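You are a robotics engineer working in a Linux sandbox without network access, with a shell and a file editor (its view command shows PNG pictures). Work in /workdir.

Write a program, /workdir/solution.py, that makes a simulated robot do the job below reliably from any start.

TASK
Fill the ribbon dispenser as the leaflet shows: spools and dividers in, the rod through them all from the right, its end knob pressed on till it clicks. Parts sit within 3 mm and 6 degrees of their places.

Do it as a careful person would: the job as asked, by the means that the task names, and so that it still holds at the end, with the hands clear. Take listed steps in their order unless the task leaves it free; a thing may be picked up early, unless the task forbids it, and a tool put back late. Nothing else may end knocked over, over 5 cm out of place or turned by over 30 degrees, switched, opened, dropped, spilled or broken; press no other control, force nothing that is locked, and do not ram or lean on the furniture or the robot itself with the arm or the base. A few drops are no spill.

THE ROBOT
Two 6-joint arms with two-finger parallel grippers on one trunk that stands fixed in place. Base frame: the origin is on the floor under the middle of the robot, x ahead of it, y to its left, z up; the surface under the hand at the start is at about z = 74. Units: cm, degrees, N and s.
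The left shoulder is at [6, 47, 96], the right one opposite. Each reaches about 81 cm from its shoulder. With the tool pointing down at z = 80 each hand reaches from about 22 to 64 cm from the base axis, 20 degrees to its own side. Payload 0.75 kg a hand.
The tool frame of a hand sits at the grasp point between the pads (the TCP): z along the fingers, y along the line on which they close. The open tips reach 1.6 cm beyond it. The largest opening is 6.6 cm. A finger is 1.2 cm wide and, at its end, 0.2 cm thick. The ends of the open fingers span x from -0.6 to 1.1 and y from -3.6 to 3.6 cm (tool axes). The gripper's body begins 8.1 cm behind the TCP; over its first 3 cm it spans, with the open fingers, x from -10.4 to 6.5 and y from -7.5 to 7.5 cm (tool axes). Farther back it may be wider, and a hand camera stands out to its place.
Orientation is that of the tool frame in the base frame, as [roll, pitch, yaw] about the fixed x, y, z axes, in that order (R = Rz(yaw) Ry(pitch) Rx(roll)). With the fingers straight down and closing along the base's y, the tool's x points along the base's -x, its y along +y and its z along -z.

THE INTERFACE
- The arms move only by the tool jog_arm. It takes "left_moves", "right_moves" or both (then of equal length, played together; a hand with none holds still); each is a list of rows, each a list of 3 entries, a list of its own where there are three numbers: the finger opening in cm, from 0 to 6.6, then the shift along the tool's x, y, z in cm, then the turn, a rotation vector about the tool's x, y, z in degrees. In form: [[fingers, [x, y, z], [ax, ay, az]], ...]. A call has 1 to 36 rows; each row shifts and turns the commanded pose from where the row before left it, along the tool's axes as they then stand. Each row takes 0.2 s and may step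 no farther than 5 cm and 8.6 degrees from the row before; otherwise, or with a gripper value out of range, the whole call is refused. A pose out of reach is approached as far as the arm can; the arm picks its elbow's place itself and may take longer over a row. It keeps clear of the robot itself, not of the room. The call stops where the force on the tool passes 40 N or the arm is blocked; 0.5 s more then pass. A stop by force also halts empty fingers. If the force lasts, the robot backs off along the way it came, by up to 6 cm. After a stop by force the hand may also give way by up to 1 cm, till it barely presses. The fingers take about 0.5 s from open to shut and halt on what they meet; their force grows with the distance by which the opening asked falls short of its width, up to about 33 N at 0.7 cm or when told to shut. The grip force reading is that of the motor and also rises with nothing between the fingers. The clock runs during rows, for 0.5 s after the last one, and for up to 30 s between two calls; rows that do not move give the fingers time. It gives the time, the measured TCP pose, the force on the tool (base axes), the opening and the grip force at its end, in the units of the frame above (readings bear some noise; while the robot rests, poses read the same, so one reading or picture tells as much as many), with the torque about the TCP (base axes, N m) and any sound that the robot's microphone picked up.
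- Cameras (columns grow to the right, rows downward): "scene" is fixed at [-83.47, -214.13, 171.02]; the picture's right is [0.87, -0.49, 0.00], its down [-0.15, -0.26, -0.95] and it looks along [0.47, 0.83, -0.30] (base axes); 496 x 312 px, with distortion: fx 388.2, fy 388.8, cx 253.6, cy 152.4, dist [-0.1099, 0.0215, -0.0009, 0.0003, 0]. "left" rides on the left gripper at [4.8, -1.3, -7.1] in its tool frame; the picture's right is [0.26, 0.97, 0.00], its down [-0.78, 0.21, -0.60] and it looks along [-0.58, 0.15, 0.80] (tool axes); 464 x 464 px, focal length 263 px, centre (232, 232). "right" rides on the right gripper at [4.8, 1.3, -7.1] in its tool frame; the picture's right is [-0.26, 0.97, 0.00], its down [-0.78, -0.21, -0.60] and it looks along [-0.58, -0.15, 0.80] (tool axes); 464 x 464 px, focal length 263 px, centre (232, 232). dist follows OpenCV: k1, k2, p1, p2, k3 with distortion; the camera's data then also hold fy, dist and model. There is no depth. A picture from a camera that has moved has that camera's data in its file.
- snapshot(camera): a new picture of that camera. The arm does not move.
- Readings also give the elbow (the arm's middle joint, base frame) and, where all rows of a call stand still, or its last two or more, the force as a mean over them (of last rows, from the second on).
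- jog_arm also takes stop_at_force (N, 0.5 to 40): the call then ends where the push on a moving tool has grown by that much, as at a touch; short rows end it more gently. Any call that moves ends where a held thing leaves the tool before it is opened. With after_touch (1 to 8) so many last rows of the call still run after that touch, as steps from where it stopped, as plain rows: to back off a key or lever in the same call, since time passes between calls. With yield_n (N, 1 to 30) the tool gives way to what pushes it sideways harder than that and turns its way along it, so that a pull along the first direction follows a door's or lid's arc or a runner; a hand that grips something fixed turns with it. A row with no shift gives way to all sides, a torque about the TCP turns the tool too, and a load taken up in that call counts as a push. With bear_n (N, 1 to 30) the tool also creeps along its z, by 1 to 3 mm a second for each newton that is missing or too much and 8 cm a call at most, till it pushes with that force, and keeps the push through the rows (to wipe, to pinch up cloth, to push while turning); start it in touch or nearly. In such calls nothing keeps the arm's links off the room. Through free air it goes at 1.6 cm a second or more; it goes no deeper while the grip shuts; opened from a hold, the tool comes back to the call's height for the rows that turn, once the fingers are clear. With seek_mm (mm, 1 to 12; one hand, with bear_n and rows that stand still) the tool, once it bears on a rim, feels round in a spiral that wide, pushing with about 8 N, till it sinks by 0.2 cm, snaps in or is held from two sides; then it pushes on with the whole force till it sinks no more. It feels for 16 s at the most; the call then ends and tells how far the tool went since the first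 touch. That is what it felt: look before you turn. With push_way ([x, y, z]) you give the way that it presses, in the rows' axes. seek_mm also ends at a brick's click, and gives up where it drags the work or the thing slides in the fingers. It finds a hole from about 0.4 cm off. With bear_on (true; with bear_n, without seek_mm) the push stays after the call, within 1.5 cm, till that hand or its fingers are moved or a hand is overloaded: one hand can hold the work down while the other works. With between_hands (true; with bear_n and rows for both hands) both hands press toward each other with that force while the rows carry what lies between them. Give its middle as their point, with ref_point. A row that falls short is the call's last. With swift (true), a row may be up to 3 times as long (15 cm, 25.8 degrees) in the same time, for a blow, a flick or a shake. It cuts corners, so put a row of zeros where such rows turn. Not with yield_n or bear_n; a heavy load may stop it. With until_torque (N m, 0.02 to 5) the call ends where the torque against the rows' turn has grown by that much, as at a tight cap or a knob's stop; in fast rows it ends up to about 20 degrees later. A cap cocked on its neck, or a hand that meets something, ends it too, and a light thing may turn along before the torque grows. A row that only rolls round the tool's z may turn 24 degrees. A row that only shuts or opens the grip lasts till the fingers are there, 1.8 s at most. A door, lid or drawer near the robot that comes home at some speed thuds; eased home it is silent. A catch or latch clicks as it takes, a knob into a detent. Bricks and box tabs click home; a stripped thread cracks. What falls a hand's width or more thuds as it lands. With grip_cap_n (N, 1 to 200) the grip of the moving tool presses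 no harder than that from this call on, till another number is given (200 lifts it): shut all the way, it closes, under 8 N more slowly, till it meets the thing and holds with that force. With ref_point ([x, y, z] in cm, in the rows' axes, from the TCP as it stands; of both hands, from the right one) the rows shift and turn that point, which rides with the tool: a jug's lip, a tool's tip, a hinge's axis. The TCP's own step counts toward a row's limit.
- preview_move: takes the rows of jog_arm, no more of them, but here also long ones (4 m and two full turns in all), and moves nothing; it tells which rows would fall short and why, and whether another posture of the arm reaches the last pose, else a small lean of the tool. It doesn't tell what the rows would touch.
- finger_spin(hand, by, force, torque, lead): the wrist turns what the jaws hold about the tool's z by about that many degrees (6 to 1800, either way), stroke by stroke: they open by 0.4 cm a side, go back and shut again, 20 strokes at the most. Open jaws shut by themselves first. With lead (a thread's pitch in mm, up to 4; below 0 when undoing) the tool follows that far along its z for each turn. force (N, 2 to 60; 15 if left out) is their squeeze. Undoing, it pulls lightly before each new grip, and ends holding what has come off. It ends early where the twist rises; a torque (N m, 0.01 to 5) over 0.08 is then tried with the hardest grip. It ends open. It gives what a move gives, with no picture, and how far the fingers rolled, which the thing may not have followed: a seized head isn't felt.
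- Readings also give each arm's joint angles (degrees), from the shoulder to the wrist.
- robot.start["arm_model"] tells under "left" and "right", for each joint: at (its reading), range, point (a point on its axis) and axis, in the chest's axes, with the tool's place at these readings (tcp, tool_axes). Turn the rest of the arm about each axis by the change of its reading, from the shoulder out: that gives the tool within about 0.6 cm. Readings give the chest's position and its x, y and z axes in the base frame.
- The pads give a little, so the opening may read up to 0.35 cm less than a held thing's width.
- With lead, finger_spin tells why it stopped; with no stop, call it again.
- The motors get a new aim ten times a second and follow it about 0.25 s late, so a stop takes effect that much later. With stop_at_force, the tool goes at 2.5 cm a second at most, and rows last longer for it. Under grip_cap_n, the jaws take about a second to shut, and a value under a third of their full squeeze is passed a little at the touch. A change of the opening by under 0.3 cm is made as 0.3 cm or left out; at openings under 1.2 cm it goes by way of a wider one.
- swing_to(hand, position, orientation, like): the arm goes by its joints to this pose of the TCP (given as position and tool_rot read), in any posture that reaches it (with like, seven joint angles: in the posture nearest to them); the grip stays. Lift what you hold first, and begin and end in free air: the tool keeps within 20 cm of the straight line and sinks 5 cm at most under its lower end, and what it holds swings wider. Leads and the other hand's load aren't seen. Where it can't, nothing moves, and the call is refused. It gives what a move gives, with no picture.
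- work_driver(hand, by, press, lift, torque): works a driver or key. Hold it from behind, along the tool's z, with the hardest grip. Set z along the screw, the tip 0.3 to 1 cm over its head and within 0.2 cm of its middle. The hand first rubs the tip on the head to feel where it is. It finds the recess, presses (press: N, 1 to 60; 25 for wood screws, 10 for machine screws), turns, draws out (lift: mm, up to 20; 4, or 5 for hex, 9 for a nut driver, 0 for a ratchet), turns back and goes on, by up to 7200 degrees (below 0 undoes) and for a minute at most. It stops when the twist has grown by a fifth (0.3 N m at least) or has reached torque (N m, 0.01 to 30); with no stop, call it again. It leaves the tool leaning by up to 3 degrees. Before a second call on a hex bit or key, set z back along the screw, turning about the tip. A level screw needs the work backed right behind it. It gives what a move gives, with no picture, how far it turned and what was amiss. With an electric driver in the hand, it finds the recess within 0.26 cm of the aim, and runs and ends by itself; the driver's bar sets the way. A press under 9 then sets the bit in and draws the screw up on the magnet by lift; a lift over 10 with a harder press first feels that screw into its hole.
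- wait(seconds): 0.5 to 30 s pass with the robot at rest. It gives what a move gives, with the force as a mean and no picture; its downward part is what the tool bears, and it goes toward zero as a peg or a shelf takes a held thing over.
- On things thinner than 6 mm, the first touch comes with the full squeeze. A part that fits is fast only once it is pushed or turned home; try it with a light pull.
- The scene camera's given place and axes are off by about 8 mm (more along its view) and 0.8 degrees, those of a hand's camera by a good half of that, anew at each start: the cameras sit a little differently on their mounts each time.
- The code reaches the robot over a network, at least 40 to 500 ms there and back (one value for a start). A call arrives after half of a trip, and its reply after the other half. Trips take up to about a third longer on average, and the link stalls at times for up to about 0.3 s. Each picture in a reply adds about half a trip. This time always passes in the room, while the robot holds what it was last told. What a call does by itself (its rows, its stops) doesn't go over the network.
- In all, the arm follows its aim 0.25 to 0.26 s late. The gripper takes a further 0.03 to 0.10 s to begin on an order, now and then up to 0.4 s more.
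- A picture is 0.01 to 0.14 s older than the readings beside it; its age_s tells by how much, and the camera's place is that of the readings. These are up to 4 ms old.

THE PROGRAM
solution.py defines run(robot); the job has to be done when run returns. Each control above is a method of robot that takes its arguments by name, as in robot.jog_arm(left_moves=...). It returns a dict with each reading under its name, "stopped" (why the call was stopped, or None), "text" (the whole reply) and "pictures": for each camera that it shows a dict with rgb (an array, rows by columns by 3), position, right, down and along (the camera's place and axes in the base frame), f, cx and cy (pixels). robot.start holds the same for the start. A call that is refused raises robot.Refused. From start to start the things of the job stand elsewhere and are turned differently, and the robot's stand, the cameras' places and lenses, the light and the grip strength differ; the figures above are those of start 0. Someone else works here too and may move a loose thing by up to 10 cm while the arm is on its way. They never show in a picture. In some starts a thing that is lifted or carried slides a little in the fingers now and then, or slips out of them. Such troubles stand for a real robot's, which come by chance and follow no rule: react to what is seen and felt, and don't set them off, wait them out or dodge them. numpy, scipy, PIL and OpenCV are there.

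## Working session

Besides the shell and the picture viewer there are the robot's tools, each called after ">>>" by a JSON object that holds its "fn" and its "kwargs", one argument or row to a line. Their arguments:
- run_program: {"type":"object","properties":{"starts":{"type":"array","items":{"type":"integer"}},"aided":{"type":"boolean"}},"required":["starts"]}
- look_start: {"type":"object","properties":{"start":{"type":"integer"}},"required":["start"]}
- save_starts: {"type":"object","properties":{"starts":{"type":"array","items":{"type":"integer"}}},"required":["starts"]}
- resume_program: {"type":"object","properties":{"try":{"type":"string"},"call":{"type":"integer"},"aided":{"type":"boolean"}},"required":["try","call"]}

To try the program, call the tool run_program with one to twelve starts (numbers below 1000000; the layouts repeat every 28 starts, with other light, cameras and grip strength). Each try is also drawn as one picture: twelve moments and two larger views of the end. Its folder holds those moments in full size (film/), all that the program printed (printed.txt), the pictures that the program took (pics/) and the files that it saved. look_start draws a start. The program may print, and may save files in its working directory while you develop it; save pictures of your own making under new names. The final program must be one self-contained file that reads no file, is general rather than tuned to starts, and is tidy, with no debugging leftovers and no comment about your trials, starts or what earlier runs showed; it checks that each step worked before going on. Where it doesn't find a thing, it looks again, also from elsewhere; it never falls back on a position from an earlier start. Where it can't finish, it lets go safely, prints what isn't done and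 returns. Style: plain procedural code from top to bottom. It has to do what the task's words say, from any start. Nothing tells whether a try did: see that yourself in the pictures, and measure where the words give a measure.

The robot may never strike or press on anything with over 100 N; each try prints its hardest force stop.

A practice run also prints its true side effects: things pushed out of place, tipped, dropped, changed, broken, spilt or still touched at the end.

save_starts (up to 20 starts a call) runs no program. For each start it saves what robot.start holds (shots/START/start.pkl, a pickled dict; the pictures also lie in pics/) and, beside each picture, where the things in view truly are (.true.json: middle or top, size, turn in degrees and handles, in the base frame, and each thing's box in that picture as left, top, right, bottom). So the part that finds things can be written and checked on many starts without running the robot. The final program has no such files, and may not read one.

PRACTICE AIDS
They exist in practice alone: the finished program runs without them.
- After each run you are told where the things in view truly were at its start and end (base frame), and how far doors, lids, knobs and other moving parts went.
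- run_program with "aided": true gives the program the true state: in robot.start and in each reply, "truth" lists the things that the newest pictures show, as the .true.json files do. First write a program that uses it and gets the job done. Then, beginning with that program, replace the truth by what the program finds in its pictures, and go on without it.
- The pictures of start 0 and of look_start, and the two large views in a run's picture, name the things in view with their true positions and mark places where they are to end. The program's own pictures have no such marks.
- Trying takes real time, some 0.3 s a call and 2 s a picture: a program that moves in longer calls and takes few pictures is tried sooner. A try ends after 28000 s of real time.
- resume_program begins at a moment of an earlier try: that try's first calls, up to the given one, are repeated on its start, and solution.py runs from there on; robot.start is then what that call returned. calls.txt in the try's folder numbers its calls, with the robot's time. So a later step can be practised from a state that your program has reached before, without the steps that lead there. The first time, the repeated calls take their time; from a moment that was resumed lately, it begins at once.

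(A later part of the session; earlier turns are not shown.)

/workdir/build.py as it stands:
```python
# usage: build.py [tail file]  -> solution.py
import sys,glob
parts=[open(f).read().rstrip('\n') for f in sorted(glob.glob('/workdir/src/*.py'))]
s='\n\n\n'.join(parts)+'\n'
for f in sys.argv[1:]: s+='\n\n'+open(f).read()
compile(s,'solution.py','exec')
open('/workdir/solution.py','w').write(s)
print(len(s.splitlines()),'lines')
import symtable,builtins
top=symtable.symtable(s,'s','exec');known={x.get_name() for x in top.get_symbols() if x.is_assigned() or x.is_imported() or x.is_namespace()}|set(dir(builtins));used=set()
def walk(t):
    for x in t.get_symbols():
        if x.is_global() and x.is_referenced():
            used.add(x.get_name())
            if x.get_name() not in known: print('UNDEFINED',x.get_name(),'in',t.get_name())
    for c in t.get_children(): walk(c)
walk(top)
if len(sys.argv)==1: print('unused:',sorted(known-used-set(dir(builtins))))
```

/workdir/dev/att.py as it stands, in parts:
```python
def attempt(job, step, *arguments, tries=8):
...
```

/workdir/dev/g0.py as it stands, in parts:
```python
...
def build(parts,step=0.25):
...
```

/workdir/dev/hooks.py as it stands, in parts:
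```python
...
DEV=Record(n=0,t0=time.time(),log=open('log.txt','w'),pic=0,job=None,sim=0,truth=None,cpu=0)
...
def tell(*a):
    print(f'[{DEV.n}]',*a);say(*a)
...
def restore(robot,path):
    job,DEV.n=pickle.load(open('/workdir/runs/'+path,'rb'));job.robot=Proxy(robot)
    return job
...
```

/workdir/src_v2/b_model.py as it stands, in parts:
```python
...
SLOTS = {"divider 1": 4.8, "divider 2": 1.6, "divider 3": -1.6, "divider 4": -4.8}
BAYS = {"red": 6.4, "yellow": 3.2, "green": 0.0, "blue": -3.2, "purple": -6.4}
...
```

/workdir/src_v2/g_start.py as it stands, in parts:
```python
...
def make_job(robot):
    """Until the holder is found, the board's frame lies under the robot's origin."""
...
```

```bash
cd /workdir && cat src/j_rod.py src/k_run.py; echo ------; cat dev/hooks.py dev/att.py dev/d2.py dev/res.py; cat lg.sh
```

```text
# ---------------------------------------------------------------- the rod and its knob

ROD_GRIP = pinch((0, -0.2, -0.4), leaning(40, 90), -X)
KNOB_GRIP = pinch((0, 0.2, -0.35), leaning(40, -90), X)
ROD_HOME = ROD_TIP - 1 - HALF_LENGTH    # where the rod's tip is once its head lies on the holder
KNOB_HOME = 9.8


def rod_at(job, y):
    """The rod on the holder's axis with its tip at this y."""
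    return seat_of(job, y - ROD_TIP, AXIS_Z)


def tip_of(job, rod):
    return apply(in_holder(job, rod), ROD_TIP * Y)


def is_threaded(job, rod):
    x, y, z = tip_of(job, rod)
    return not rod.lost and -HALF_LENGTH < y < ROD_HOME + 1 and np.hypot(x, z - AXIS_Z) < 0.8


def end_grips(thing):
    """The final grip on the knob or on the rod's head."""
    on_thing = ROD_GRIP if thing.name == "rod" else KNOB_GRIP
    return [make_grip(thing.pose @ on_thing, 2 * KNOB_RADIUS, 3.8, final=True)]


def insert_rod(job, rod):
    """Aim the rod's tip at the hole in the right end, and feed it through; the right hand keeps hold of it."""
    right = job.right
    if not is_ready(right, rod):
        fetch(job, right, rod, end_grips)
        if not is_threaded(job, rod):
            lift(job, right, 2.5)
    watch(job, job.left, np.array([-2, -13, 3]), -45, 35, 26)
    look_with_both(job, right, 0.5)
    if not is_threaded(job, rod):
        travel(job, right, holding(right, rod_at(job, -HALF_LENGTH - 2)))
        for y in (-HALF_LENGTH - 1.2, -HALF_LENGTH - 0.4):
            look_with_both(job, right, 0.4)
            steady(job, right, rod_at(job, y), (0.1, 0.2, 0.1), ROD_TIP * Y)
    for number, y in enumerate(np.linspace(-HALF_LENGTH + 1.2, ROD_HOME, 12)):
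        if tip_of(job, rod)[1] < y:
            bring(job, right, rod_at(job, y), 0.5, stop_at_force=10)
            steady(job, right, rod_at(job, tip_of(job, rod)[1]), (0.15, 1, 0.15), tries=2)
            if number % 4 == 3:
                look_with_both(job, right, 0.4)
        if tip_of(job, rod)[1] < y - 0.5:
            bring(job, right, rod_at(job, tip_of(job, rod)[1] - 1.5), 0.5, touching=True)
            raise Trouble("the rod jams")


def offer_knob(job, knob):
    """Slip the knob onto the rod's tip."""
    left = job.left
    if not is_ready(left, knob):
        fetch(job, left, knob, end_grips)
        lift(job, left, 2.5)
    travel(job, left, holding(left, seat_of(job, ROD_HOME + 3, AXIS_Z)))
    for y in (ROD_HOME + 2, ROD_HOME + 1.2):
        view = look(job, left)
        locate_holder(job, [view])
        locate_held(job, left, [view])
        steady(job, left, seat_of(job, y, AXIS_Z), (0.1, 0.15, 0.1), -Y)
    job.clicked = False
    bring(job, left, seat_of(job, ROD_HOME + 0.15, AXIS_Z), 0.3, touching=True)
    if in_holder(job, knob)[1, 3] > ROD_HOME + 0.55:
        bring(job, left, seat_of(job, ROD_HOME + 2.5, AXIS_Z), 0.5, touching=True)
        raise Trouble("the knob does not go onto the rod")


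def squeeze(job, left_tool, right_tool):
    """Press the hands together along the rod, harder and harder, till the knob clicks or a hand slips."""
    along = job.things["holder"].pose[:3, 1]
    for force in range(6, 31, 3):
        ahead = miss_at(job.left, left_tool, TIP)[0] @ along
        if job.clicked or ahead < -1.1:
            break
        press(job, [(job.left, shifted(left_tool, ahead * along), -force * (along + 0.08 * Z)),
                    (job.right, right_tool, force * (along - 0.08 * Z))])
    press(job, [(arm, tool_pose(arm), np.zeros(3)) for arm in job.arms.values()])


def press_ends(job):
    """Press knob and rod together with the shut fingertips, which cannot slip on them."""
    ends = seat_of(job, KNOB_HOME + 1.2, AXIS_Z) @ KNOB_GRIP, rod_at(job, ROD_HOME - 1.2) @ ROD_GRIP
    for arm, end in zip((job.left, job.right), ends):
        set_fingers(job, arm, 0.0)
        go_near(job, arm, shifted(end, 2 * arm.sign * Y))
        look(job, arm)
        settle(job, arm, shifted(end, 0.7 * arm.sign * Y), 0.2)
    squeeze(job, *ends)
    for arm in job.arms.values():
        must(slide(job, arm, shifted(backed(tool_pose(arm), 3), 2 * arm.sign * Y), touching=True), "the retreat")
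        set_fingers(job, arm, 4.0)


def is_on_rod(job, knob):
    return job.left.held is not knob and sits(job, knob, KNOB_HOME + 0.2, AXIS_Z, 0.7)


def press_knob(job, knob):
    """The right hand backs the rod while the left one presses the knob on."""
    left, right, rod = job.left, job.right, job.things["rod"]
    if not is_on_rod(job, knob):
        if right.held is not rod:
            insert_rod(job, rod)
        offer_knob(job, knob)
        squeeze(job, holding(left, seat_of(job, KNOB_HOME + 0.2, AXIS_Z)), holding(right, rod_at(job, ROD_HOME)))
        for arm in job.arms.values():
            let_go(job, arm, 4.0)
    if not job.clicked:
        press_ends(job)
    rod.pose, knob.pose = rod_at(job, ROD_HOME), seat_of(job, KNOB_HOME, AXIS_Z)
    views = [look(job, left), look(job, right)]
    locate_holder(job, views)
    for thing in (rod, knob):
        thing.lost = not relocate(job, thing, views)
    if not job.clicked or not is_on_rod(job, knob):
        raise Trouble("the knob has not clicked on")
# ---------------------------------------------------------------- the job

def back_off(job):
    """Draw empty fingers back from whatever they are near."""
    for arm in idle_arms(job):
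        hand = arm_things(arm, arm.joints, arm.width)[:1]
        if clearance(hand, obstacles(job, arm), 1.5) < 1.5:
            slide(job, arm, backed(tool_pose(arm), 5), touching=True)


def attempt(job, step, *arguments, tries=8):
    """Do a step, going on from where things stand if it fails; tells if it is done."""
    for number in range(tries):
        try:
            if number:
                back_off(job)
            step(job, *arguments)
            return True
        except Trouble as trouble:
            print("Trouble:", trouble)
    return False


def put_down(job, arm):
    """Lower the load onto a free spot of the board and let it go; the rod stays where it is threaded."""
    thing = arm.held
    if thing is not job.things["rod"] or not is_threaded(job, thing):
        foot = np.r_[middle_of(thing)[:2], corners_of(thing)[:, 2].min()]
        places = [shifted(thing.pose, (x, y, 0.1) - foot) for x, y in (foot[:2], *OPEN_SPOTS)]
        others = besides(job, thing.name, "board")
        grips = [make_grip(holding(arm, where), 0, arm.width) for where in places
                 if clearance([make_thing("", thing.shape, where)], others, 0.5) > 0.5]
        for grip in best_grips(job, [arm], thing, grips):
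            travel(job, arm, shifted(grip.tool, 3 * Z))
        slide(job, arm, shifted(tool_pose(arm), -corners_of(thing)[:, 2].min() * Z), stop_at_force=10)
    let_go(job, arm)


def clear_away(job, arm):
    if arm.held:
        put_down(job, arm)
    if job.things:
        park(job, arm)


def run(robot):
    job = make_job(robot)
    steps = [(place_divider, name, f"putting in {name}") for name in SLOTS]
    steps += [(place_spool, name, f"putting in the {name} spool") for name in BAYS]
    steps += [(insert_rod, "rod", "threading the rod"), (press_knob, "knob", "pressing the knob on")]
    steps += [(review_spool, name, f"the last check of the {name} spool") for name in BAYS]
    if attempt(job, find_kit, tries=2) and attempt(job, survey, tries=3):
        while steps and attempt(job, steps[0][0], job.things[steps[0][1]]):
            del steps[0]
    for arm in sorted(job.arms.values(), key=lambda arm: arm.held is not None):
        attempt(job, clear_away, arm, tries=3)
    print("Not done: " + "; ".join(what for _, _, what in steps) if steps else "The dispenser is filled.")
------
# ---- dev hooks
import sys,time,pickle,traceback
sys.path.insert(0,'/workdir/dev')
import util as _u
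np.set_printoptions(suppress=True,linewidth=200,precision=2)
DEV=Record(n=0,t0=time.time(),log=open('log.txt','w'),pic=0,job=None,sim=0,truth=None,cpu=0)
def say(*a):
    print(f'[{DEV.n}]',*a,file=DEV.log,flush=True)
def tell(*a):
    print(f'[{DEV.n}]',*a);say(*a)
def p6(P):
    return f"{P[:3,3]} r{(Rotation.from_matrix(P[:3,:3]).as_euler('xyz',degrees=True)).round(1)}"
class Proxy:
    def __init__(s,r): s.r=r;s.start=r.start;s.Refused=r.Refused
    def __getattr__(s,k):
        f=getattr(s.r,k)
        def g(**kw):
            if getattr(DEV,'open_from',None):
                for q in kw.get('left_moves',kw.get('right_moves'))[DEV.open_from[0]:]: q[0]=DEV.open_from[1]
            r=f(**kw);DEV.n+=1;DEV.sim=r.get('time',DEV.sim);DEV.last=r
            if 'truth' in r: DEV.truth=r['truth']
            if k!='snapshot':
                sides=[h for h in ('left','right') if h+'_moves' in kw]
                t=r['text'];extra=[l for l in t.split('\n') if l.strip() and not l.startswith(('time:','left_','right_','chest ','left joints allow','right joints allow'))]+[q for q in r if q not in ('stopped','text','time','pictures','truth') and not q.startswith(('left_','right_','chest ','left joints','right joints'))]
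                say('   ',k,' '.join(f"{h} {len(kw[h+'_moves'])} rows w{r[h+'_gripper_width']} gf{r[h+'_gripper_force']} F{r[h+'_force']}" for h in sides),{a:b for a,b in kw.items() if 'moves' not in a} or '',r['stopped'] or '',[e[:200] for e in extra] or '')
            return r
        return g
def _wrap(name,after):
    f=globals()[name]
    def g(*a,**k):
        r=f(*a,**k);after(r,*a,**k);return r
    globals()[name]=g
def _al(r,*a): DEV.fit=r
_wrap('align',_al)
def _lk(v,job,arm):
    DEV.pic+=1;v.tag=f'{DEV.n:03d}{arm.side[0]}';f=DEV.fit
    say(f'look {v.tag} share {f.share:.2f} sup {f.support:.0f} step {f.step[:3]} {f.step[3:]/DEG} off {arm.offsets} tool {p6(tool_pose(arm))}')
    DEV.views=getattr(DEV,'views',[])[-3:]+[v];_draw(job,v)
def _draw(job,v):
    if DRAW and hasattr(v,'tag'): cv2.imwrite(f'o{v.tag}.jpg',_u.overlay(v,besides(job),2,g=globals()),[1,88])
_wrap('look',_lk)
def _lo(r,job,thing,views,*a):
    f=DEV.fit;say(f'locate {thing.name} {r} share {f.share:.2f} sup {f.support:.0f} step {f.step[:3]} {f.step[3:]/DEG} -> {p6(thing.pose)}')
    if thing.name!='holder':
        for v in views: _draw(job,v)
_wrap('locate',_lo)
def _fs(r,job,c,views,spot=None):
    f=DEV.fit;say('find',c.name,r,p6(c.pose) if r else '')
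    if spot is not None:
        rb,job.robot=job.robot,None
        for v in views: v.likeness={}
        pickle.dump((job,c.name,views,spot,truths(c.name)),open(f'find{DEV.n:03d}.pkl','wb'));job.robot=rb
        say('   truth',truths(c.name))
    if r:
        for v in views: _draw(job,v)
_wrap('find',_fs)
def _bg(r,job,thing,views,g,d): say('best_guess',thing.name,len(g),r,p6(thing.pose) if r else '')
_wrap('best_guess',_bg)
def _bgr(r,job,arms,thing,*a): say('best_grips',thing.name,len(r),*[f'{g.arm.side} cost {g.cost:.2f} w {g.width} o {g.opening} final {g.final} {p6(g.tool)}' for g in r[:1]])
_wrap('best_grips',_bgr)
def _me(r,job,g,t): say('meeting',g.side,p6(r[0]))
_wrap('meeting',_me)
# deliberate test drops: DEV.drops[(name, side)] = part of the first long carry at which the fingers open
DEV.drops={};DEV.open_from=None
_send0=send
def send(job,aims,**k):
    for side,rows in aims.items():
        arm=job.arms[side]
        if arm.held and len(rows)>(11 if arm.held.name[:3]=="div" else 6) and "travel" in [f.name for f in traceback.extract_stack()] and (arm.held.name,side) in DEV.drops:
            n=max(1,int(DEV.drops.pop((arm.held.name,side))*(len(rows)-2)));DEV.open_from=n,min(6.6,arm.width+1.0)
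            _send0(job,{side:rows[:n+2]},**k);DEV.open_from=None
            job.robot.wait(seconds=0.5);set_fingers(job,arm,0.0)
            say('test drop did not fall');return 'test'
    return _send0(job,aims,**k)
def _sl(r,job,arm,goal,*a,**k):
    s,an=miss_at(arm,goal,TIP);say(f'  move {arm.side} miss {s} {an:.1f} tip {apply(tool_pose(arm),TIP)}'+(f' load {p6(arm.held.pose)}' if arm.held else ''))
_wrap('slide',_sl);_wrap('travel',_sl)
def _cc(r,job,arm): say('calibrate',arm.side,r,f'{DEV.fit.share:.2f}',DEV.fit.step[:3],DEV.fit.step[3:]/DEG)
_wrap('calibrate_camera',_cc)
def checkpoint(job,tag):
    r,job.robot=job.robot,None
    pickle.dump((job,DEV.n),open(f'ck_{tag}.pkl','wb'));job.robot=r
    say(f'=== checkpoint {tag} call {DEV.n} real {time.time()-DEV.t0:.0f} cpu {time.process_time():.0f} sim {DEV.sim}')
def restore(robot,path):
    job,DEV.n=pickle.load(open('/workdir/runs/'+path,'rb'));job.robot=Proxy(robot)
    return job
DRAW=True
DEV.data=[]
def _sd(r,job,aims,**k):
    if getattr(DEV,'keep',False):
        DEV.data.append({h:(backward(a,a.command),a.joints.copy(),np.array(r.get(h+'_mean force',r[h+'_force'])),np.array(r[h+'_moment']),a.shoulder) for h,a in job.arms.items()})
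        pickle.dump(DEV.data,open('data.pkl','wb'))
_wrap('send',_sd)
def truths(name):
    key={'div':'spool divider','rod':'spool rod','kno':'end knob'}.get(name[:3],name+' satin spool')
    T=DEV.truth and (DEV.truth['things'] if isinstance(DEV.truth,dict) else DEV.truth) or []
    H=[t['centre'] for t in T if t['name']=='ribbon dispenser board']
    if H: DEV.O=np.array(H[0])*[1,1,0]+[0,0,74.9]
    return [(np.round(t['centre']-DEV.O,1).tolist(),t['yaw'],t['tilt']) for t in T if t['name']==key and not (name[:3]=='div' and t['tilt']<1 and abs(t['yaw'])==90)]
def attempt(job, step, *arguments, tries=8):
    th=arguments[0] if arguments and hasattr(arguments[0],'pose') else None
    for number in range(tries):
        try:
            if number: back_off(job)
            elif th is not None: before(job,step,th)
            step(job, *arguments)
            checkpoint(job,step.__name__[:6]+(th.name.replace('divider ','') if th else ''))
            if step is survey: truths('rod')
            return True
        except Trouble as trouble:
            checkpoint(job,f't{DEV.n}')
            tell("Trouble:", trouble, p6(th.pose) if isinstance(trouble,Dropped) and th else '')
            if str(trouble).endswith('not to be seen'): break
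    return False
def before(job,step,th): pass
def seed(robot): return np.random.default_rng(int(abs(robot.start['left_position'][0])*1000+abs(robot.start['right_position'][1])*100000))
_run=run
def run(robot):
    DEV.rng=seed(robot)
    try: _run(Proxy(robot))
    except Exception: tell(traceback.format_exc()[-900:])
    say('END')
# deliberate test drops of spools, rod and knob
def before(job,step,th):
    r=DEV.rng
    if step is place_spool and r.random()<0.6: DEV.drops={(th.name,'left'):r.random()}
    elif step is insert_rod and r.random()<0.7: DEV.drops={('rod','right'):r.random()}
    elif step is press_knob and r.random()<0.8: DEV.drops={('knob','left'):r.random()}
    else: DEV.drops={}
_adj=adjust_spool
def adjust_spool(job,spool,within): return _adj(job,spool,0.1 if within>0.2 else within)
def run(robot):
    job=restore(robot,'018_start30/ck_t132.pkl')
    try:
        def tr():
            tell([(t['centre'],t['yaw'],t['tilt']) for t in (DEV.truth['things'] if isinstance(DEV.truth,dict) else DEV.truth) if t['name']=='spool divider'])
        look(job,job.right);tr();look(job,job.left);tr();job.robot.snapshot(camera='scene');tr()
        set_fingers(job,job.left,6.6)
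        look(job,job.right);tr()
        travel(job,job.left,pinch((-12,5,26),-Z,Y));look(job,job.left);tr()
        travel(job,job.right,pinch((-10,-20,26),-Z,Y));look(job,job.right);tr()
    except Exception:
        tell(traceback.format_exc()[-900:])
#!/bin/bash
# lg.sh run[_startS] from to  [pattern-to-drop]: compact log between call numbers
r=${1%%_*}; s=""; [[ $1 == *_* ]] && s=${1##*_}
awk -v a=$2 -v b=$3 '{n=substr($1,2)+0; if($1 ~ /^\[[0-9]+\]$/) cur=n; if(cur>=a && cur<=b) print}' /workdir/runs/$(printf %03d $r)_start${s:-*}/log.txt | grep -vE "${4:-^NONE}" | sed -E 's/  +/ /g; s/\[ /[/g; s/ \]/]/g; s/ off \[[^]]*\]//; s/jog_arm //' | cut -c1-${W:-190}
```

```bash
cd /workdir && ls runs | tail -20; ls runs/024_start82/*.pkl runs/024_start66/*.pkl runs/024_start58/*.pkl | tr '\n' ' '; echo; cat runs/024_start82/printed.txt; cat runs/024_start66/printed.txt; cat runs/024_start58/printed.txt
```

```text
021_start53
021_start54
022_start34
022_start39
022_start53
022_start54
023_start38
023_start39
023_start41
023_start46
023_start60
023_start69
023_start74
023_start81
024_start58
024_start61
024_start66
024_start67
024_start80
024_start82
runs/024_start58/ck_clear_.pkl runs/024_start58/ck_find_k.pkl runs/024_start58/ck_place_1.pkl runs/024_start58/ck_place_2.pkl runs/024_start58/ck_place_3.pkl runs/024_start58/ck_place_4.pkl runs/024_start58/ck_place_blue.pkl runs/024_start58/ck_place_green.pkl runs/024_start58/ck_place_purple.pkl runs/024_start58/ck_place_red.pkl runs/024_start58/ck_place_yellow.pkl runs/024_start58/ck_survey.pkl runs/024_start58/ck_t203.pkl runs/024_start58/ck_t301.pkl runs/024_start58/ck_t356.pkl runs/024_start58/ck_t403.pkl runs/024_start58/ck_t413.pkl runs/024_start58/find208.pkl runs/024_start58/find306.pkl runs/024_start58/find361.pkl runs/024_start58/find409.pkl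 runs/024_start66/ck_clear_.pkl runs/024_start66/ck_find_k.pkl runs/024_start66/ck_place_1.pkl runs/024_start66/ck_place_2.pkl runs/024_start66/ck_place_3.pkl runs/024_start66/ck_place_4.pkl runs/024_start66/ck_survey.pkl runs/024_start66/ck_t219.pkl runs/024_start66/ck_t270.pkl runs/024_start66/find225.pkl runs/024_start66/find229.pkl runs/024_start66/find233.pkl runs/024_start66/find237.pkl runs/024_start66/find238.pkl runs/024_start66/find242.pkl runs/024_start66/find247.pkl runs/024_start66/find252.pkl runs/024_start66/find257.pkl runs/024_start66/find261.pkl runs/024_start66/find265.pkl runs/024_start66/find270.pkl runs/024_start82/ck_clear_.pkl runs/024_start82/ck_find_k.pkl runs/024_start82/ck_place_1.pkl runs/024_start82/ck_place_2.pkl runs/024_start82/ck_place_3.pkl runs/024_start82/ck_place_4.pkl runs/024_start82/ck_place_red.pkl runs/024_start82/ck_survey.pkl runs/024_start82/ck_t204.pkl runs/024_start82/ck_t263.pkl runs/024_start82/ck_t314.pkl runs/024_start82/find209.pkl runs/024_start82/find269.pkl runs/024_start82/find273.pkl runs/024_start82/find277.pkl runs/024_start82/find281.pkl runs/024_start82/find282.pkl runs/024_start82/find286.pkl runs/024_start82/find291.pkl runs/024_start82/find296.pkl runs/024_start82/find301.pkl runs/024_start82/find305.pkl runs/024_start82/find309.pkl runs/024_start82/find314.pkl 
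[204] Trouble: the red slipped out of the left hand [16.45 27.77  3.74] r[ 78.4  -4.8 179.5]
[263] Trouble: the yellow slipped out of the left hand [-6.01  5.33  8.83] r[  6.3 -42.2  -3.8]
[314] Trouble: the yellow is not to be seen 
Not done: putting in the yellow spool; putting in the green spool; putting in the blue spool; putting in the purple spool; threading the rod; pressing the knob on; the last check of the red spool; the last check of the yellow spool; the last check of the green spool; the last check of the blue spool; the last check of the purple spool
[219] Trouble: the red slipped out of the left hand [-6.24  6.66 10.36] r[  1.3 -45.4  -1.5]
[270] Trouble: the red is not to be seen 
Not done: putting in the red spool; putting in the yellow spool; putting in the green spool; putting in the blue spool; putting in the purple spool; threading the rod; pressing the knob on; the last check of the red spool; the last check of the yellow spool; the last check of the green spool; the last check of the blue spool; the last check of the purple spool
[203] Trouble: the red slipped out of the left hand [10.78 29.62  6.55] r[ 38.2  -5.5 -19.1]
[301] Trouble: the blue slipped out of the left hand [-3.63 32.78  6.24] r[  15.8   40.7 -152. ]
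[356] Trouble: the purple slipped out of the left hand [-0.55  9.07 16.37] r[ -8.8 -19.3  55.6]
[403] Trouble: the rod slipped out of the right hand [ -0.56 -30.31   3.95] r[0.  0.3 0.2]
[413] Trouble: the rod cannot be gripped where it is 
[413] Trouble: the rod cannot be gripped where it is 
[413] Trouble: the rod cannot be gripped where it is 
[413] Trouble: the rod cannot be gripped where it is 
[413] Trouble: the rod cannot be gripped where it is 
[413] Trouble: the rod cannot be gripped where it is 
[413] Trouble: the rod cannot be gripped where it is 
Not done: threading the rod; pressing the knob on; the last check of the red spool; the last check of the yellow spool; the last check of the green spool; the last check of the blue spool; the last check of the purple spool
```

```bash
cd /workdir && cat > dev/mkres.py <<'E'
# usage: mkres.py ckpath first_step last_step [extra files]  -> builds a resuming dev solution
import sys,subprocess
ck,a,b=sys.argv[1:4]
open('/workdir/dev/res.py','w').write(f'''
def run(robot):
    job=restore(robot,{ck!r});DEV.rng=np.random.default_rng(1)
    steps = [(place_divider, name) for name in SLOTS]+[(place_spool, name) for name in BAYS]+[(insert_rod, "rod"), (press_knob, "knob")]+[(review_spool, name) for name in BAYS]
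    try:
        for step,name in steps[{a}:{b}]:
            if not attempt(job,step,job.things[name]): tell('FAILED',name);break
        for arm in sorted(job.arms.values(), key=lambda arm: arm.held is not None):
            attempt(job, clear_away, arm, tries=3)
    except Exception: tell(traceback.format_exc()[-900:])
''')
subprocess.run(['python3','/workdir/build.py','/workdir/dev/hooks.py','/workdir/dev/att.py',*sys.argv[4:],'/workdir/dev/res.py'])
E
python3 dev/mkres.py 024_start82/ck_t263.pkl 5 6; sed -n 260,266p runs/024_start82/calls.txt | cut -c1-150
```

```text
2226 lines
260 603.7 s jog_arm
261 607.8 s jog_arm
262 609.2 s wait
263 610.8 s jog_arm
264 613.5 s jog_arm
265 615.3 s jog_arm
266 618.9 s jog_arm
```

>>> {"fn": "resume_program", "kwargs": {
  "try": "024_start82",
  "call": 263,
  "aided": true
}}

```text
start 82: the program ran to its end; ended at 724 s after 47 calls; force stops 0; side effects: none; picture: runs/025_start82/film.png
truly, at the start (base frame, cm): red satin spool middle [54.4, 31.0, 75.1], turned 70.0 degrees; yellow satin spool middle [33.7, 35.8, 77.6], turned -90.0 degrees; green satin spool middle [47.3, 15.5, 77.4], turned 43.0 degrees; blue satin spool middle [53.6, 36.0, 75.1], turned -46.0 degrees; purple satin spool middle [40.0, 25.1, 77.4], turned 120.0 degrees; spool divider middle [45.5, -11.2, 78.8], turned -90.0 degrees; spool divider middle [45.5, -15.7, 78.8], turned -90.0 degrees; spool divider middle [45.5, -20.2, 78.8], turned -90.0 degrees; spool divider middle [45.5, -24.7, 78.8], turned -90.0 degrees; spool rod middle [27.6, -17.8, 76.9], turned -180.0 degrees; end knob middle [29.7, 19.3, 76.3], turned -90.0 degrees; ribbon holder middle [36.7, 3.8, 78.1], turned -90.0 degrees; ribbon dispenser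 board middle [36.7, 3.8, 75.5], turned -90.0 degrees; leaflet middle [71.3, 14.9, 87.3], turned -90.0 degrees
truly, at the end (base frame, cm): red satin spool middle [36.8, 10.2, 78.8], turned 90.0 degrees; yellow satin spool middle [36.8, 7.1, 78.8], turned -90.0 degrees; green satin spool middle [47.3, 15.5, 77.4], turned 43.0 degrees; blue satin spool middle [53.6, 36.0, 75.1], turned -74.0 degrees; purple satin spool middle [40.0, 25.1, 77.4], turned 120.0 degrees; spool divider middle [36.8, 8.7, 80.0], turned 90.0 degrees; spool divider middle [36.8, 5.3, 80.0], turned 90.0 degrees; spool divider middle [36.8, 2.2, 80.0], turned 90.0 degrees; spool divider middle [36.8, -0.9, 80.0], turned 90.0 degrees; spool rod middle [27.6, -17.8, 76.9], turned 180.0 degrees; end knob middle [29.7, 19.3, 76.3], turned -3.0 degrees; ribbon holder middle [36.8, 3.9, 78.1], turned -90.0 degrees; ribbon dispenser board middle [36.7, 3.8, 75.5], turned -90.0 degrees
```

```bash
cd /workdir && cat runs/025_start82/printed.txt; python3 dev/mkres.py 024_start58/ck_t403.pkl 9 16
```

```text
2226 lines
```

>>> {"fn": "resume_program", "kwargs": {
  "try": "024_start58",
  "call": 403,
  "aided": true
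}}

```text
start 58: the program ran to its end; ended at 965 s after 100 calls; force stops 0; side effects: none; picture: runs/026_start58/film.png
truly, at the start (base frame, cm): red satin spool middle [65.4, 33.0, 75.1], turned -35.0 degrees; yellow satin spool middle [45.2, 43.9, 77.4], turned 69.0 degrees; green satin spool middle [64.6, 21.3, 76.5], turned 57.0 degrees; blue satin spool middle [64.1, 41.5, 75.1], turned -175.0 degrees; purple satin spool middle [49.9, 27.9, 77.4], turned -174.0 degrees; spool divider middle [55.5, -6.2, 78.8], turned -90.0 degrees; spool divider middle [55.5, -10.7, 78.8], turned -90.0 degrees; spool divider middle [55.5, -15.2, 78.8], turned -90.0 degrees; spool divider middle [55.5, -19.7, 78.8], turned -90.0 degrees; spool rod middle [37.6, -12.8, 76.9], turned -180.0 degrees; end knob middle [39.7, 24.3, 76.3], turned -90.0 degrees; ribbon holder middle [46.7, 8.8, 78.1], turned -90.0 degrees; ribbon dispenser board middle [46.7, 8.8, 75.5], turned -90.0 degrees; red t-shirt middle [69.9, -86.9, 76.6], its own corners (two of the hem, then the upper outer ends) [[71.7, -87.7, 74.1], [68.3, -81.8, 74.1], [66.1, -78.2, 74.5], [76.5, -94.2, 74.1]], the middle of its top edge [69.9, -75.4, 74.1], 24% lying open
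truly, at the end (base frame, cm): red satin spool middle [46.7, 15.3, 78.8], turned -90.0 degrees; yellow satin spool middle [46.7, 12.1, 78.8], turned 90.0 degrees; green satin spool middle [46.7, 9.1, 78.8], turned 90.0 degrees; blue satin spool middle [46.7, 5.6, 78.8], turned 90.0 degrees; purple satin spool middle [46.7, 2.6, 78.8], turned -90.0 degrees; spool divider middle [46.7, 13.7, 80.0], turned 90.0 degrees; spool divider middle [46.6, 10.5, 80.0], turned 90.0 degrees; spool divider middle [46.6, 7.3, 80.0], turned 90.0 degrees; spool divider middle [46.7, 4.1, 80.0], turned 90.0 degrees; spool rod middle [46.7, 8.5, 78.7], turned 0.0 degrees; end knob middle [46.7, 18.6, 78.7], turned 0.0 degrees; ribbon holder middle [46.7, 8.9, 78.1], turned -90.0 degrees; ribbon dispenser board middle [46.7, 8.8, 75.5], turned -90.0 degrees
[458] Trouble: the rod jams
```

```bash
cd /workdir && W=210 ./lg.sh 26_58 440 475 'locate holder'; python3 dev/mkres.py 024_start66/ck_t219.pkl 4 5
```

```text
[440] right 2 rows w2.26 gf26.1 F[3.2, 1.7, -3.0] 
[440] move right miss [0.06 -0.08 -0.06] 0.2 tip [0.03 -22.94 3.38] load [0.03 -22.7 3.84] r[-0.2 -0.1 -0.3]
[441] look 441l share 0.78 sup 535 step [-0.01 -0.01 0.05] [0.01 -0.04 0.02] tool [-11.59 -4.37 14.99] r[178.8 34.8 134.6]
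[442] look 442r share 0.79 sup 177 step [0.01 0.01 0.01] [-0.02 0.01 -0.02] tool [-0.14 -23.69 4.87] r[-179.7 39.3 -90.]
[442] locate rod True share 0.80 sup 132 step [0. -0. -0.03] [-0.03 -0.78 -0.03] -> [-0.13 -22.73 3.91] r[0.6 -0.2 -0.2]
[443] right 7 rows w2.26 gf26.3 F[-4.2, -3.3, 1.4] {'stop_at_force': 10} 
[443] move right miss [0.04 -0.24 -0.03] 0.3 tip [-0.01 -21.27 3.38] load [-0.01 -21.06 3.86] r[-0.3 -0. -0.2]
[444] right 7 rows w2.26 gf26.4 F[-3.6, -3.0, 2.9] {'stop_at_force': 10} 
[444] move right miss [0.07 -0.12 -0.08] 0.5 tip [0.03 -19.55 3.33] load [0.03 -19.34 3.82] r[-0.5 -0. -0.1]
[445] right 7 rows w2.26 gf25.9 F[-3.6, -2.2, 2.1] {'stop_at_force': 10} 
[445] move right miss [-0.01 -0.13 -0.15] 0.2 tip [-0.05 -17.97 3.27] load [-0.05 -17.75 3.75] r[-0.2 -0. -0.3]
[446] right 7 rows w2.26 gf26.2 F[-2.2, -2.5, 2.0] {'stop_at_force': 10} 
[446] move right miss [-0.02 -0.22 -0.16] 0.3 tip [-0.04 -16.45 3.25] load [-0.04 -16.24 3.74] r[-0.2 0.2 -0.2]
[447] right 2 rows w2.26 gf26.4 F[5.1, 2.8, -2.4] 
[447] move right miss [-0.05 -0.01 -0.17] 0.3 tip [-0.08 -16.46 3.24] load [-0.08 -16.24 3.73] r[-0.2 0.2 -0.1]
[448] right 2 rows w2.26 gf25.8 F[3.5, 3.2, -2.5] 
[448] move right miss [-0.07 -0.02 -0.16] 0.4 tip [-0.1 -16.46 3.25] load [-0.1 -16.25 3.74] r[-0.2 0.2 -0.]
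[449] look 449l share 0.74 sup 439 step [0.01 -0.03 0.05] [0. -0.03 -0.02] tool [-11.61 -4.41 14.98] r[178.8 34.8 134.5]
[450] look 450r share 0.77 sup 124 step [0.01 -0.01 0.] [0.03 0.01 -0.01] tool [-0.29 -17.27 4.71] r[-180. 38.8 -90.3]
[450] locate rod True share 0.72 sup 75 step [0. 0. -0.04] [0. -1.09 -0.01] -> [-0.28 -16.35 3.77] r[1.1 0. -0.3]
[451] right 7 rows w2.26 gf26.0 F[-3.8, -3.5, 1.9] {'stop_at_force': 10} 
[451] move right miss [0.02 -0.21 -0.12] 0.2 tip [-0.09 -14.83 3.27] load [-0.09 -14.65 3.78] r[0.1 0.1 -0.4]
[452] right 7 rows w2.26 gf26.1 F[-3.8, -3.4, 1.3] {'stop_at_force': 10} 
[452] move right miss [-0.04 -0.09 -0.12] 0.1 tip [-0.13 -13.11 3.27] load [-0.13 -12.93 3.78] r[0.1 0.1 -0.5]
[453] right 7 rows w2.26 gf26.3 F[-5.6, -5.9, 3.0] {'stop_at_force': 10} 
[453] move right miss [0.05 -0.29 -0.16] 0.3 tip [-0.03 -11.71 3.23] load [-0.03 -11.52 3.74] r[-0.1 0.2 -0.3]
[454] right 2 rows w2.26 gf25.8 F[4.1, 2.7, -1.8] 
[454] move right miss [0.03 0.03 -0.14] 0.3 tip [-0.06 -11.68 3.25] load [-0.06 -11.49 3.76] r[-0.1 0.3 -0.3]
[455] right 7 rows w2.26 gf25.2 F[1.8, 2.2, -0.8] {'stop_at_force': 10} stopped in row 4 (right hand): the force on the tool changed by as much as was asked; the commanded pose now lies on the row's line, as fa
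[455] move right miss [0.13 -1.59 -0.11] 0.5 tip [0.06 -11.42 3.28] load [0.06 -11.23 3.79] r[-0.1 0.4 -0.1]
[456] look 456l share 0.75 sup 392 step [-0.03 0.02 0.01] [-0.05 -0.01 0.02] tool [-11.62 -4.4 14.97] r[178.9 34.8 134.6]
[457] look 457r share 0.76 sup 117 step [-0.01 0.03 0.01] [-0.02 -0.01 -0.02] tool [-0.05 -12.18 4.8] r[179.6 37.5 -90.4]
[457] locate rod True share 0.72 sup 39 step [0.03 -0. -0.01] [0.02 -0.47 0.04] -> [-0.05 -11.32 3.84] r[0.3 0.4 -0.2]
[458] right 6 rows w2.26 gf26.3 F[5.4, 4.2, -2.9] 
[458] move right miss [0. -0.18 0.08] 0.3 tip [-0.07 -13.15 3.48] load [-0.06 -13. 3.98] r[0.1 0.3 -0.4]
[458] === checkpoint t458 call 458 real 298 cpu 17 sim 881.5
[458] Trouble: the rod jams 
[459] look 459l share 0.76 sup 410 step [-0.01 -0.01 0.05] [-0.03 -0.03 -0.01] tool [-11.62 -4.38 14.96] r[178.9 34.7 134.6]
[460] look 460r share 0.76 sup 100 step [0. 0.04 0.03] [-0.01 -0.01 -0.02] tool [-0.2 -13.91 4.98] r[179.7 37.2 -90.6]
[460] locate rod True share 0.79 sup 54 step [-0.03 0. 0.02] [0.02 -0.12 0.02] -> [-0.19 -13.02 4.02] r[0.2 0.3 -0.4]
[461] right 2 rows w2.26 gf25.6 F[2.3, -0.1, 0.3] {'stop_at_force': 10} 
[461] move right miss [0.17 -0.15 0.09] 0.4 tip [0.07 -13.18 3.48] load [0.07 -13. 3.99] r[0.3 -0.3 -0.5]
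[462] right 2 rows w2.26 gf26.1 F[2.8, 1.3, -0.9] 
[462] move right miss [0.01 -0.09 0.] 0.3 tip [-0.09 -13.27 3.39] load [-0.09 -13.09 3.9] r[-0. 0.3 -0.5]
[463] right 7 rows w2.26 gf25.5 F[-3.9, -4.2, 1.8] {'stop_at_force': 10} 
[463] move right miss [0.06 -0.25 0.13] 0.2 tip [-0.02 -11.69 3.51] load [-0.02 -11.5 4.03] r[-0.1 0. -0.6]
[464] right 7 rows w2.26 gf26.4 F[-5.7, -3.9, 1.1] {'stop_at_force': 10} 
[464] move right miss [0.05 -0.09 0.07] 0.1 tip [-0.02 -9.93 3.46] load [-0.02 -9.74 3.97] r[0. -0. -0.4]
[465] look 465l share 0.75 sup 360 step [-0.01 0.01 0.03] [-0.03 0.02 -0.03] tool [-11.63 -4.37 14.96] r[178.9 34.7 134.6]
[466] look 466r share 0.77 sup 127 step [0.02 0. 0.01] [0.01 0.02 -0.] tool [-0.17 -10.66 4.99] r[-179.9 37.1 -90.2]
[466] locate rod True share 0.63 sup 23 step [-0.03 0. 0.02] [-0.01 0.36 -0.02] -> [-0.16 -9.74 4.03] r[-0.3 -0. -0.3]
[466] === checkpoint insertrod call 466 real 308 cpu 22 sim 890.0
[466] best_grips knob 1 left cost 1.33 w 2.4 o 3.8 final True [-7. 16.48 2.45] r[180. 40. 90.]
[467] left 2 rows w3.81 gf0.0 F[0.7, -0.8, 0.1] 
[468] left 17 rows w3.81 gf0.0 F[1.2, -1.0, 1.6] 
[468] move left miss [0.64 -0.09 0.63] 2.0 tip [-6.36 19.15 5.85]
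[469] look 469l share 0.78 sup 291 step [-0.08 -0.02 -0.01] [-0.01 0.02 0.18] tool [-6.46 19.96 7.3] r[177.8 40.1 89.7]
[469] locate knob True share 0.73 sup 70 step [-0.03 0.02 -0.01] [0.85 -0.01 0.44] -> [-7.03 15.52 1.35] r[0.9 -0. 0.4]
[470] left 11 rows w3.81 gf0.0 F[-2.6, 0.7, 2.2] 
[470] move left miss [0.09 0. 0.03] 0.4 tip [-6.96 17.25 2.89]
[471] look 471l share 0.74 sup 205 step [-0.03 -0.01 0.01] [-0.04 0.02 0.07] tool [-7.02 17.99 4.35] r[179.5 39.3 90.1]
[471] locate knob True share 0.71 sup 67 step [0.03 -0.07 0.] [0.49 0.06 -0.21] -> [-7. 15.45 1.35] r[1.3 0. 0.2]
[472] left 8 rows w3.81 gf0.0 F[-2.7, 1.3, 1.5] 
[472] move left miss [0.12 0.04 0.08] 0.3 tip [-6.88 15.7 1.09]
[473] left 2 rows w2.29 gf26.0 F[-4.1, 2.0, 3.3] 
[474] left 6 rows w2.29 gf26.3 F[0.3, -0.2, -2.8] 
[474] move left miss [-0.11 0. 0.04] 0.5 tip [-7.01 15.64 3.61] load [-7.01 15.45 3.89] r[1.5 0.5 -0.3]
[475] left 7 rows w2.29 gf26.1 F[-4.2, 0.2, 2.0] 
[475] move left miss [-0.02 0. -0.1] 0.5 tip [0.08 13.33 3.51] load [0.08 13.15 3.79] r[0.4 0.3 -0.5]
2226 lines
```

>>> {"fn": "resume_program", "kwargs": {
  "try": "024_start66",
  "call": 219,
  "aided": true
}}

```text
start 66: the program ran to its end; ended at 484 s after 32 calls; force stops 0; side effects: none; picture: runs/027_start66/film.png
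truly, at the start (base frame, cm): red satin spool middle [44.2, 32.8, 77.6], turned -90.0 degrees; yellow satin spool middle [33.7, 40.8, 77.6], turned -90.0 degrees; green satin spool middle [49.1, 27.0, 77.4], turned 142.0 degrees; blue satin spool middle [53.6, 33.3, 75.1], turned -65.0 degrees; purple satin spool middle [33.7, 32.8, 77.6], turned -90.0 degrees; spool divider middle [45.5, -6.2, 78.8], turned -90.0 degrees; spool divider middle [45.5, -10.7, 78.8], turned -90.0 degrees; spool divider middle [45.5, -15.2, 78.8], turned -90.0 degrees; spool divider middle [45.5, -19.7, 78.8], turned -90.0 degrees; spool rod middle [27.6, -12.8, 76.9], turned -180.0 degrees; end knob middle [29.7, 24.3, 76.3], turned -90.0 degrees; ribbon holder middle [36.7, 8.8, 78.1], turned -90.0 degrees; ribbon dispenser board middle [36.7, 8.8, 75.5], turned -90.0 degrees; leaflet middle [67.2, 22.2, 87.3], turned -100.0 degrees
truly, at the end (base frame, cm): red satin spool middle [36.8, 15.1, 78.8], turned 90.0 degrees; yellow satin spool middle [33.7, 40.8, 77.6], turned -90.0 degrees; green satin spool middle [49.1, 27.0, 77.4], turned 142.0 degrees; blue satin spool middle [53.6, 33.3, 75.1], turned -65.0 degrees; purple satin spool middle [33.7, 32.8, 77.6], turned -90.0 degrees; spool divider middle [36.8, 13.7, 80.0], turned 90.0 degrees; spool divider middle [36.8, 10.5, 80.0], turned 90.0 degrees; spool divider middle [36.8, 7.3, 80.0], turned 90.0 degrees; spool divider middle [36.8, 4.1, 80.0], turned 90.0 degrees; spool rod middle [27.6, -12.8, 76.9], turned -180.0 degrees; end knob middle [29.7, 24.3, 76.3], turned -90.0 degrees; ribbon holder middle [36.8, 8.9, 78.1], turned -90.0 degrees; ribbon dispenser board middle [36.7, 8.8, 75.5], turned -90.0 degrees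; leaflet middle [67.2, 22.2, 87.3], turned -100.0 degrees
```

```bash
cd /workdir && cat runs/027_start66/printed.txt; cat > dev/d3.py <<'E'
# deliberate test drops of dividers; the run ends after the dividers
def before(job,step,th):
    r=DEV.rng
    DEV.drops={(th.name,['left','right'][int(r.random()<0.5)]):r.random()} if step is place_divider and r.random()<0.6 else {}
def _run(robot):
    job = make_job(robot)
    if attempt(job, find_kit, tries=2) and attempt(job, survey, tries=3):
        for name in SLOTS:
            if not attempt(job,place_divider,job.things[name]): tell('FAILED',name);break
    for arm in sorted(job.arms.values(), key=lambda arm: arm.held is not None):
        attempt(job, clear_away, arm, tries=3)
E
python3 build.py dev/hooks.py dev/att.py dev/d3.py
```

```text
2227 lines
```

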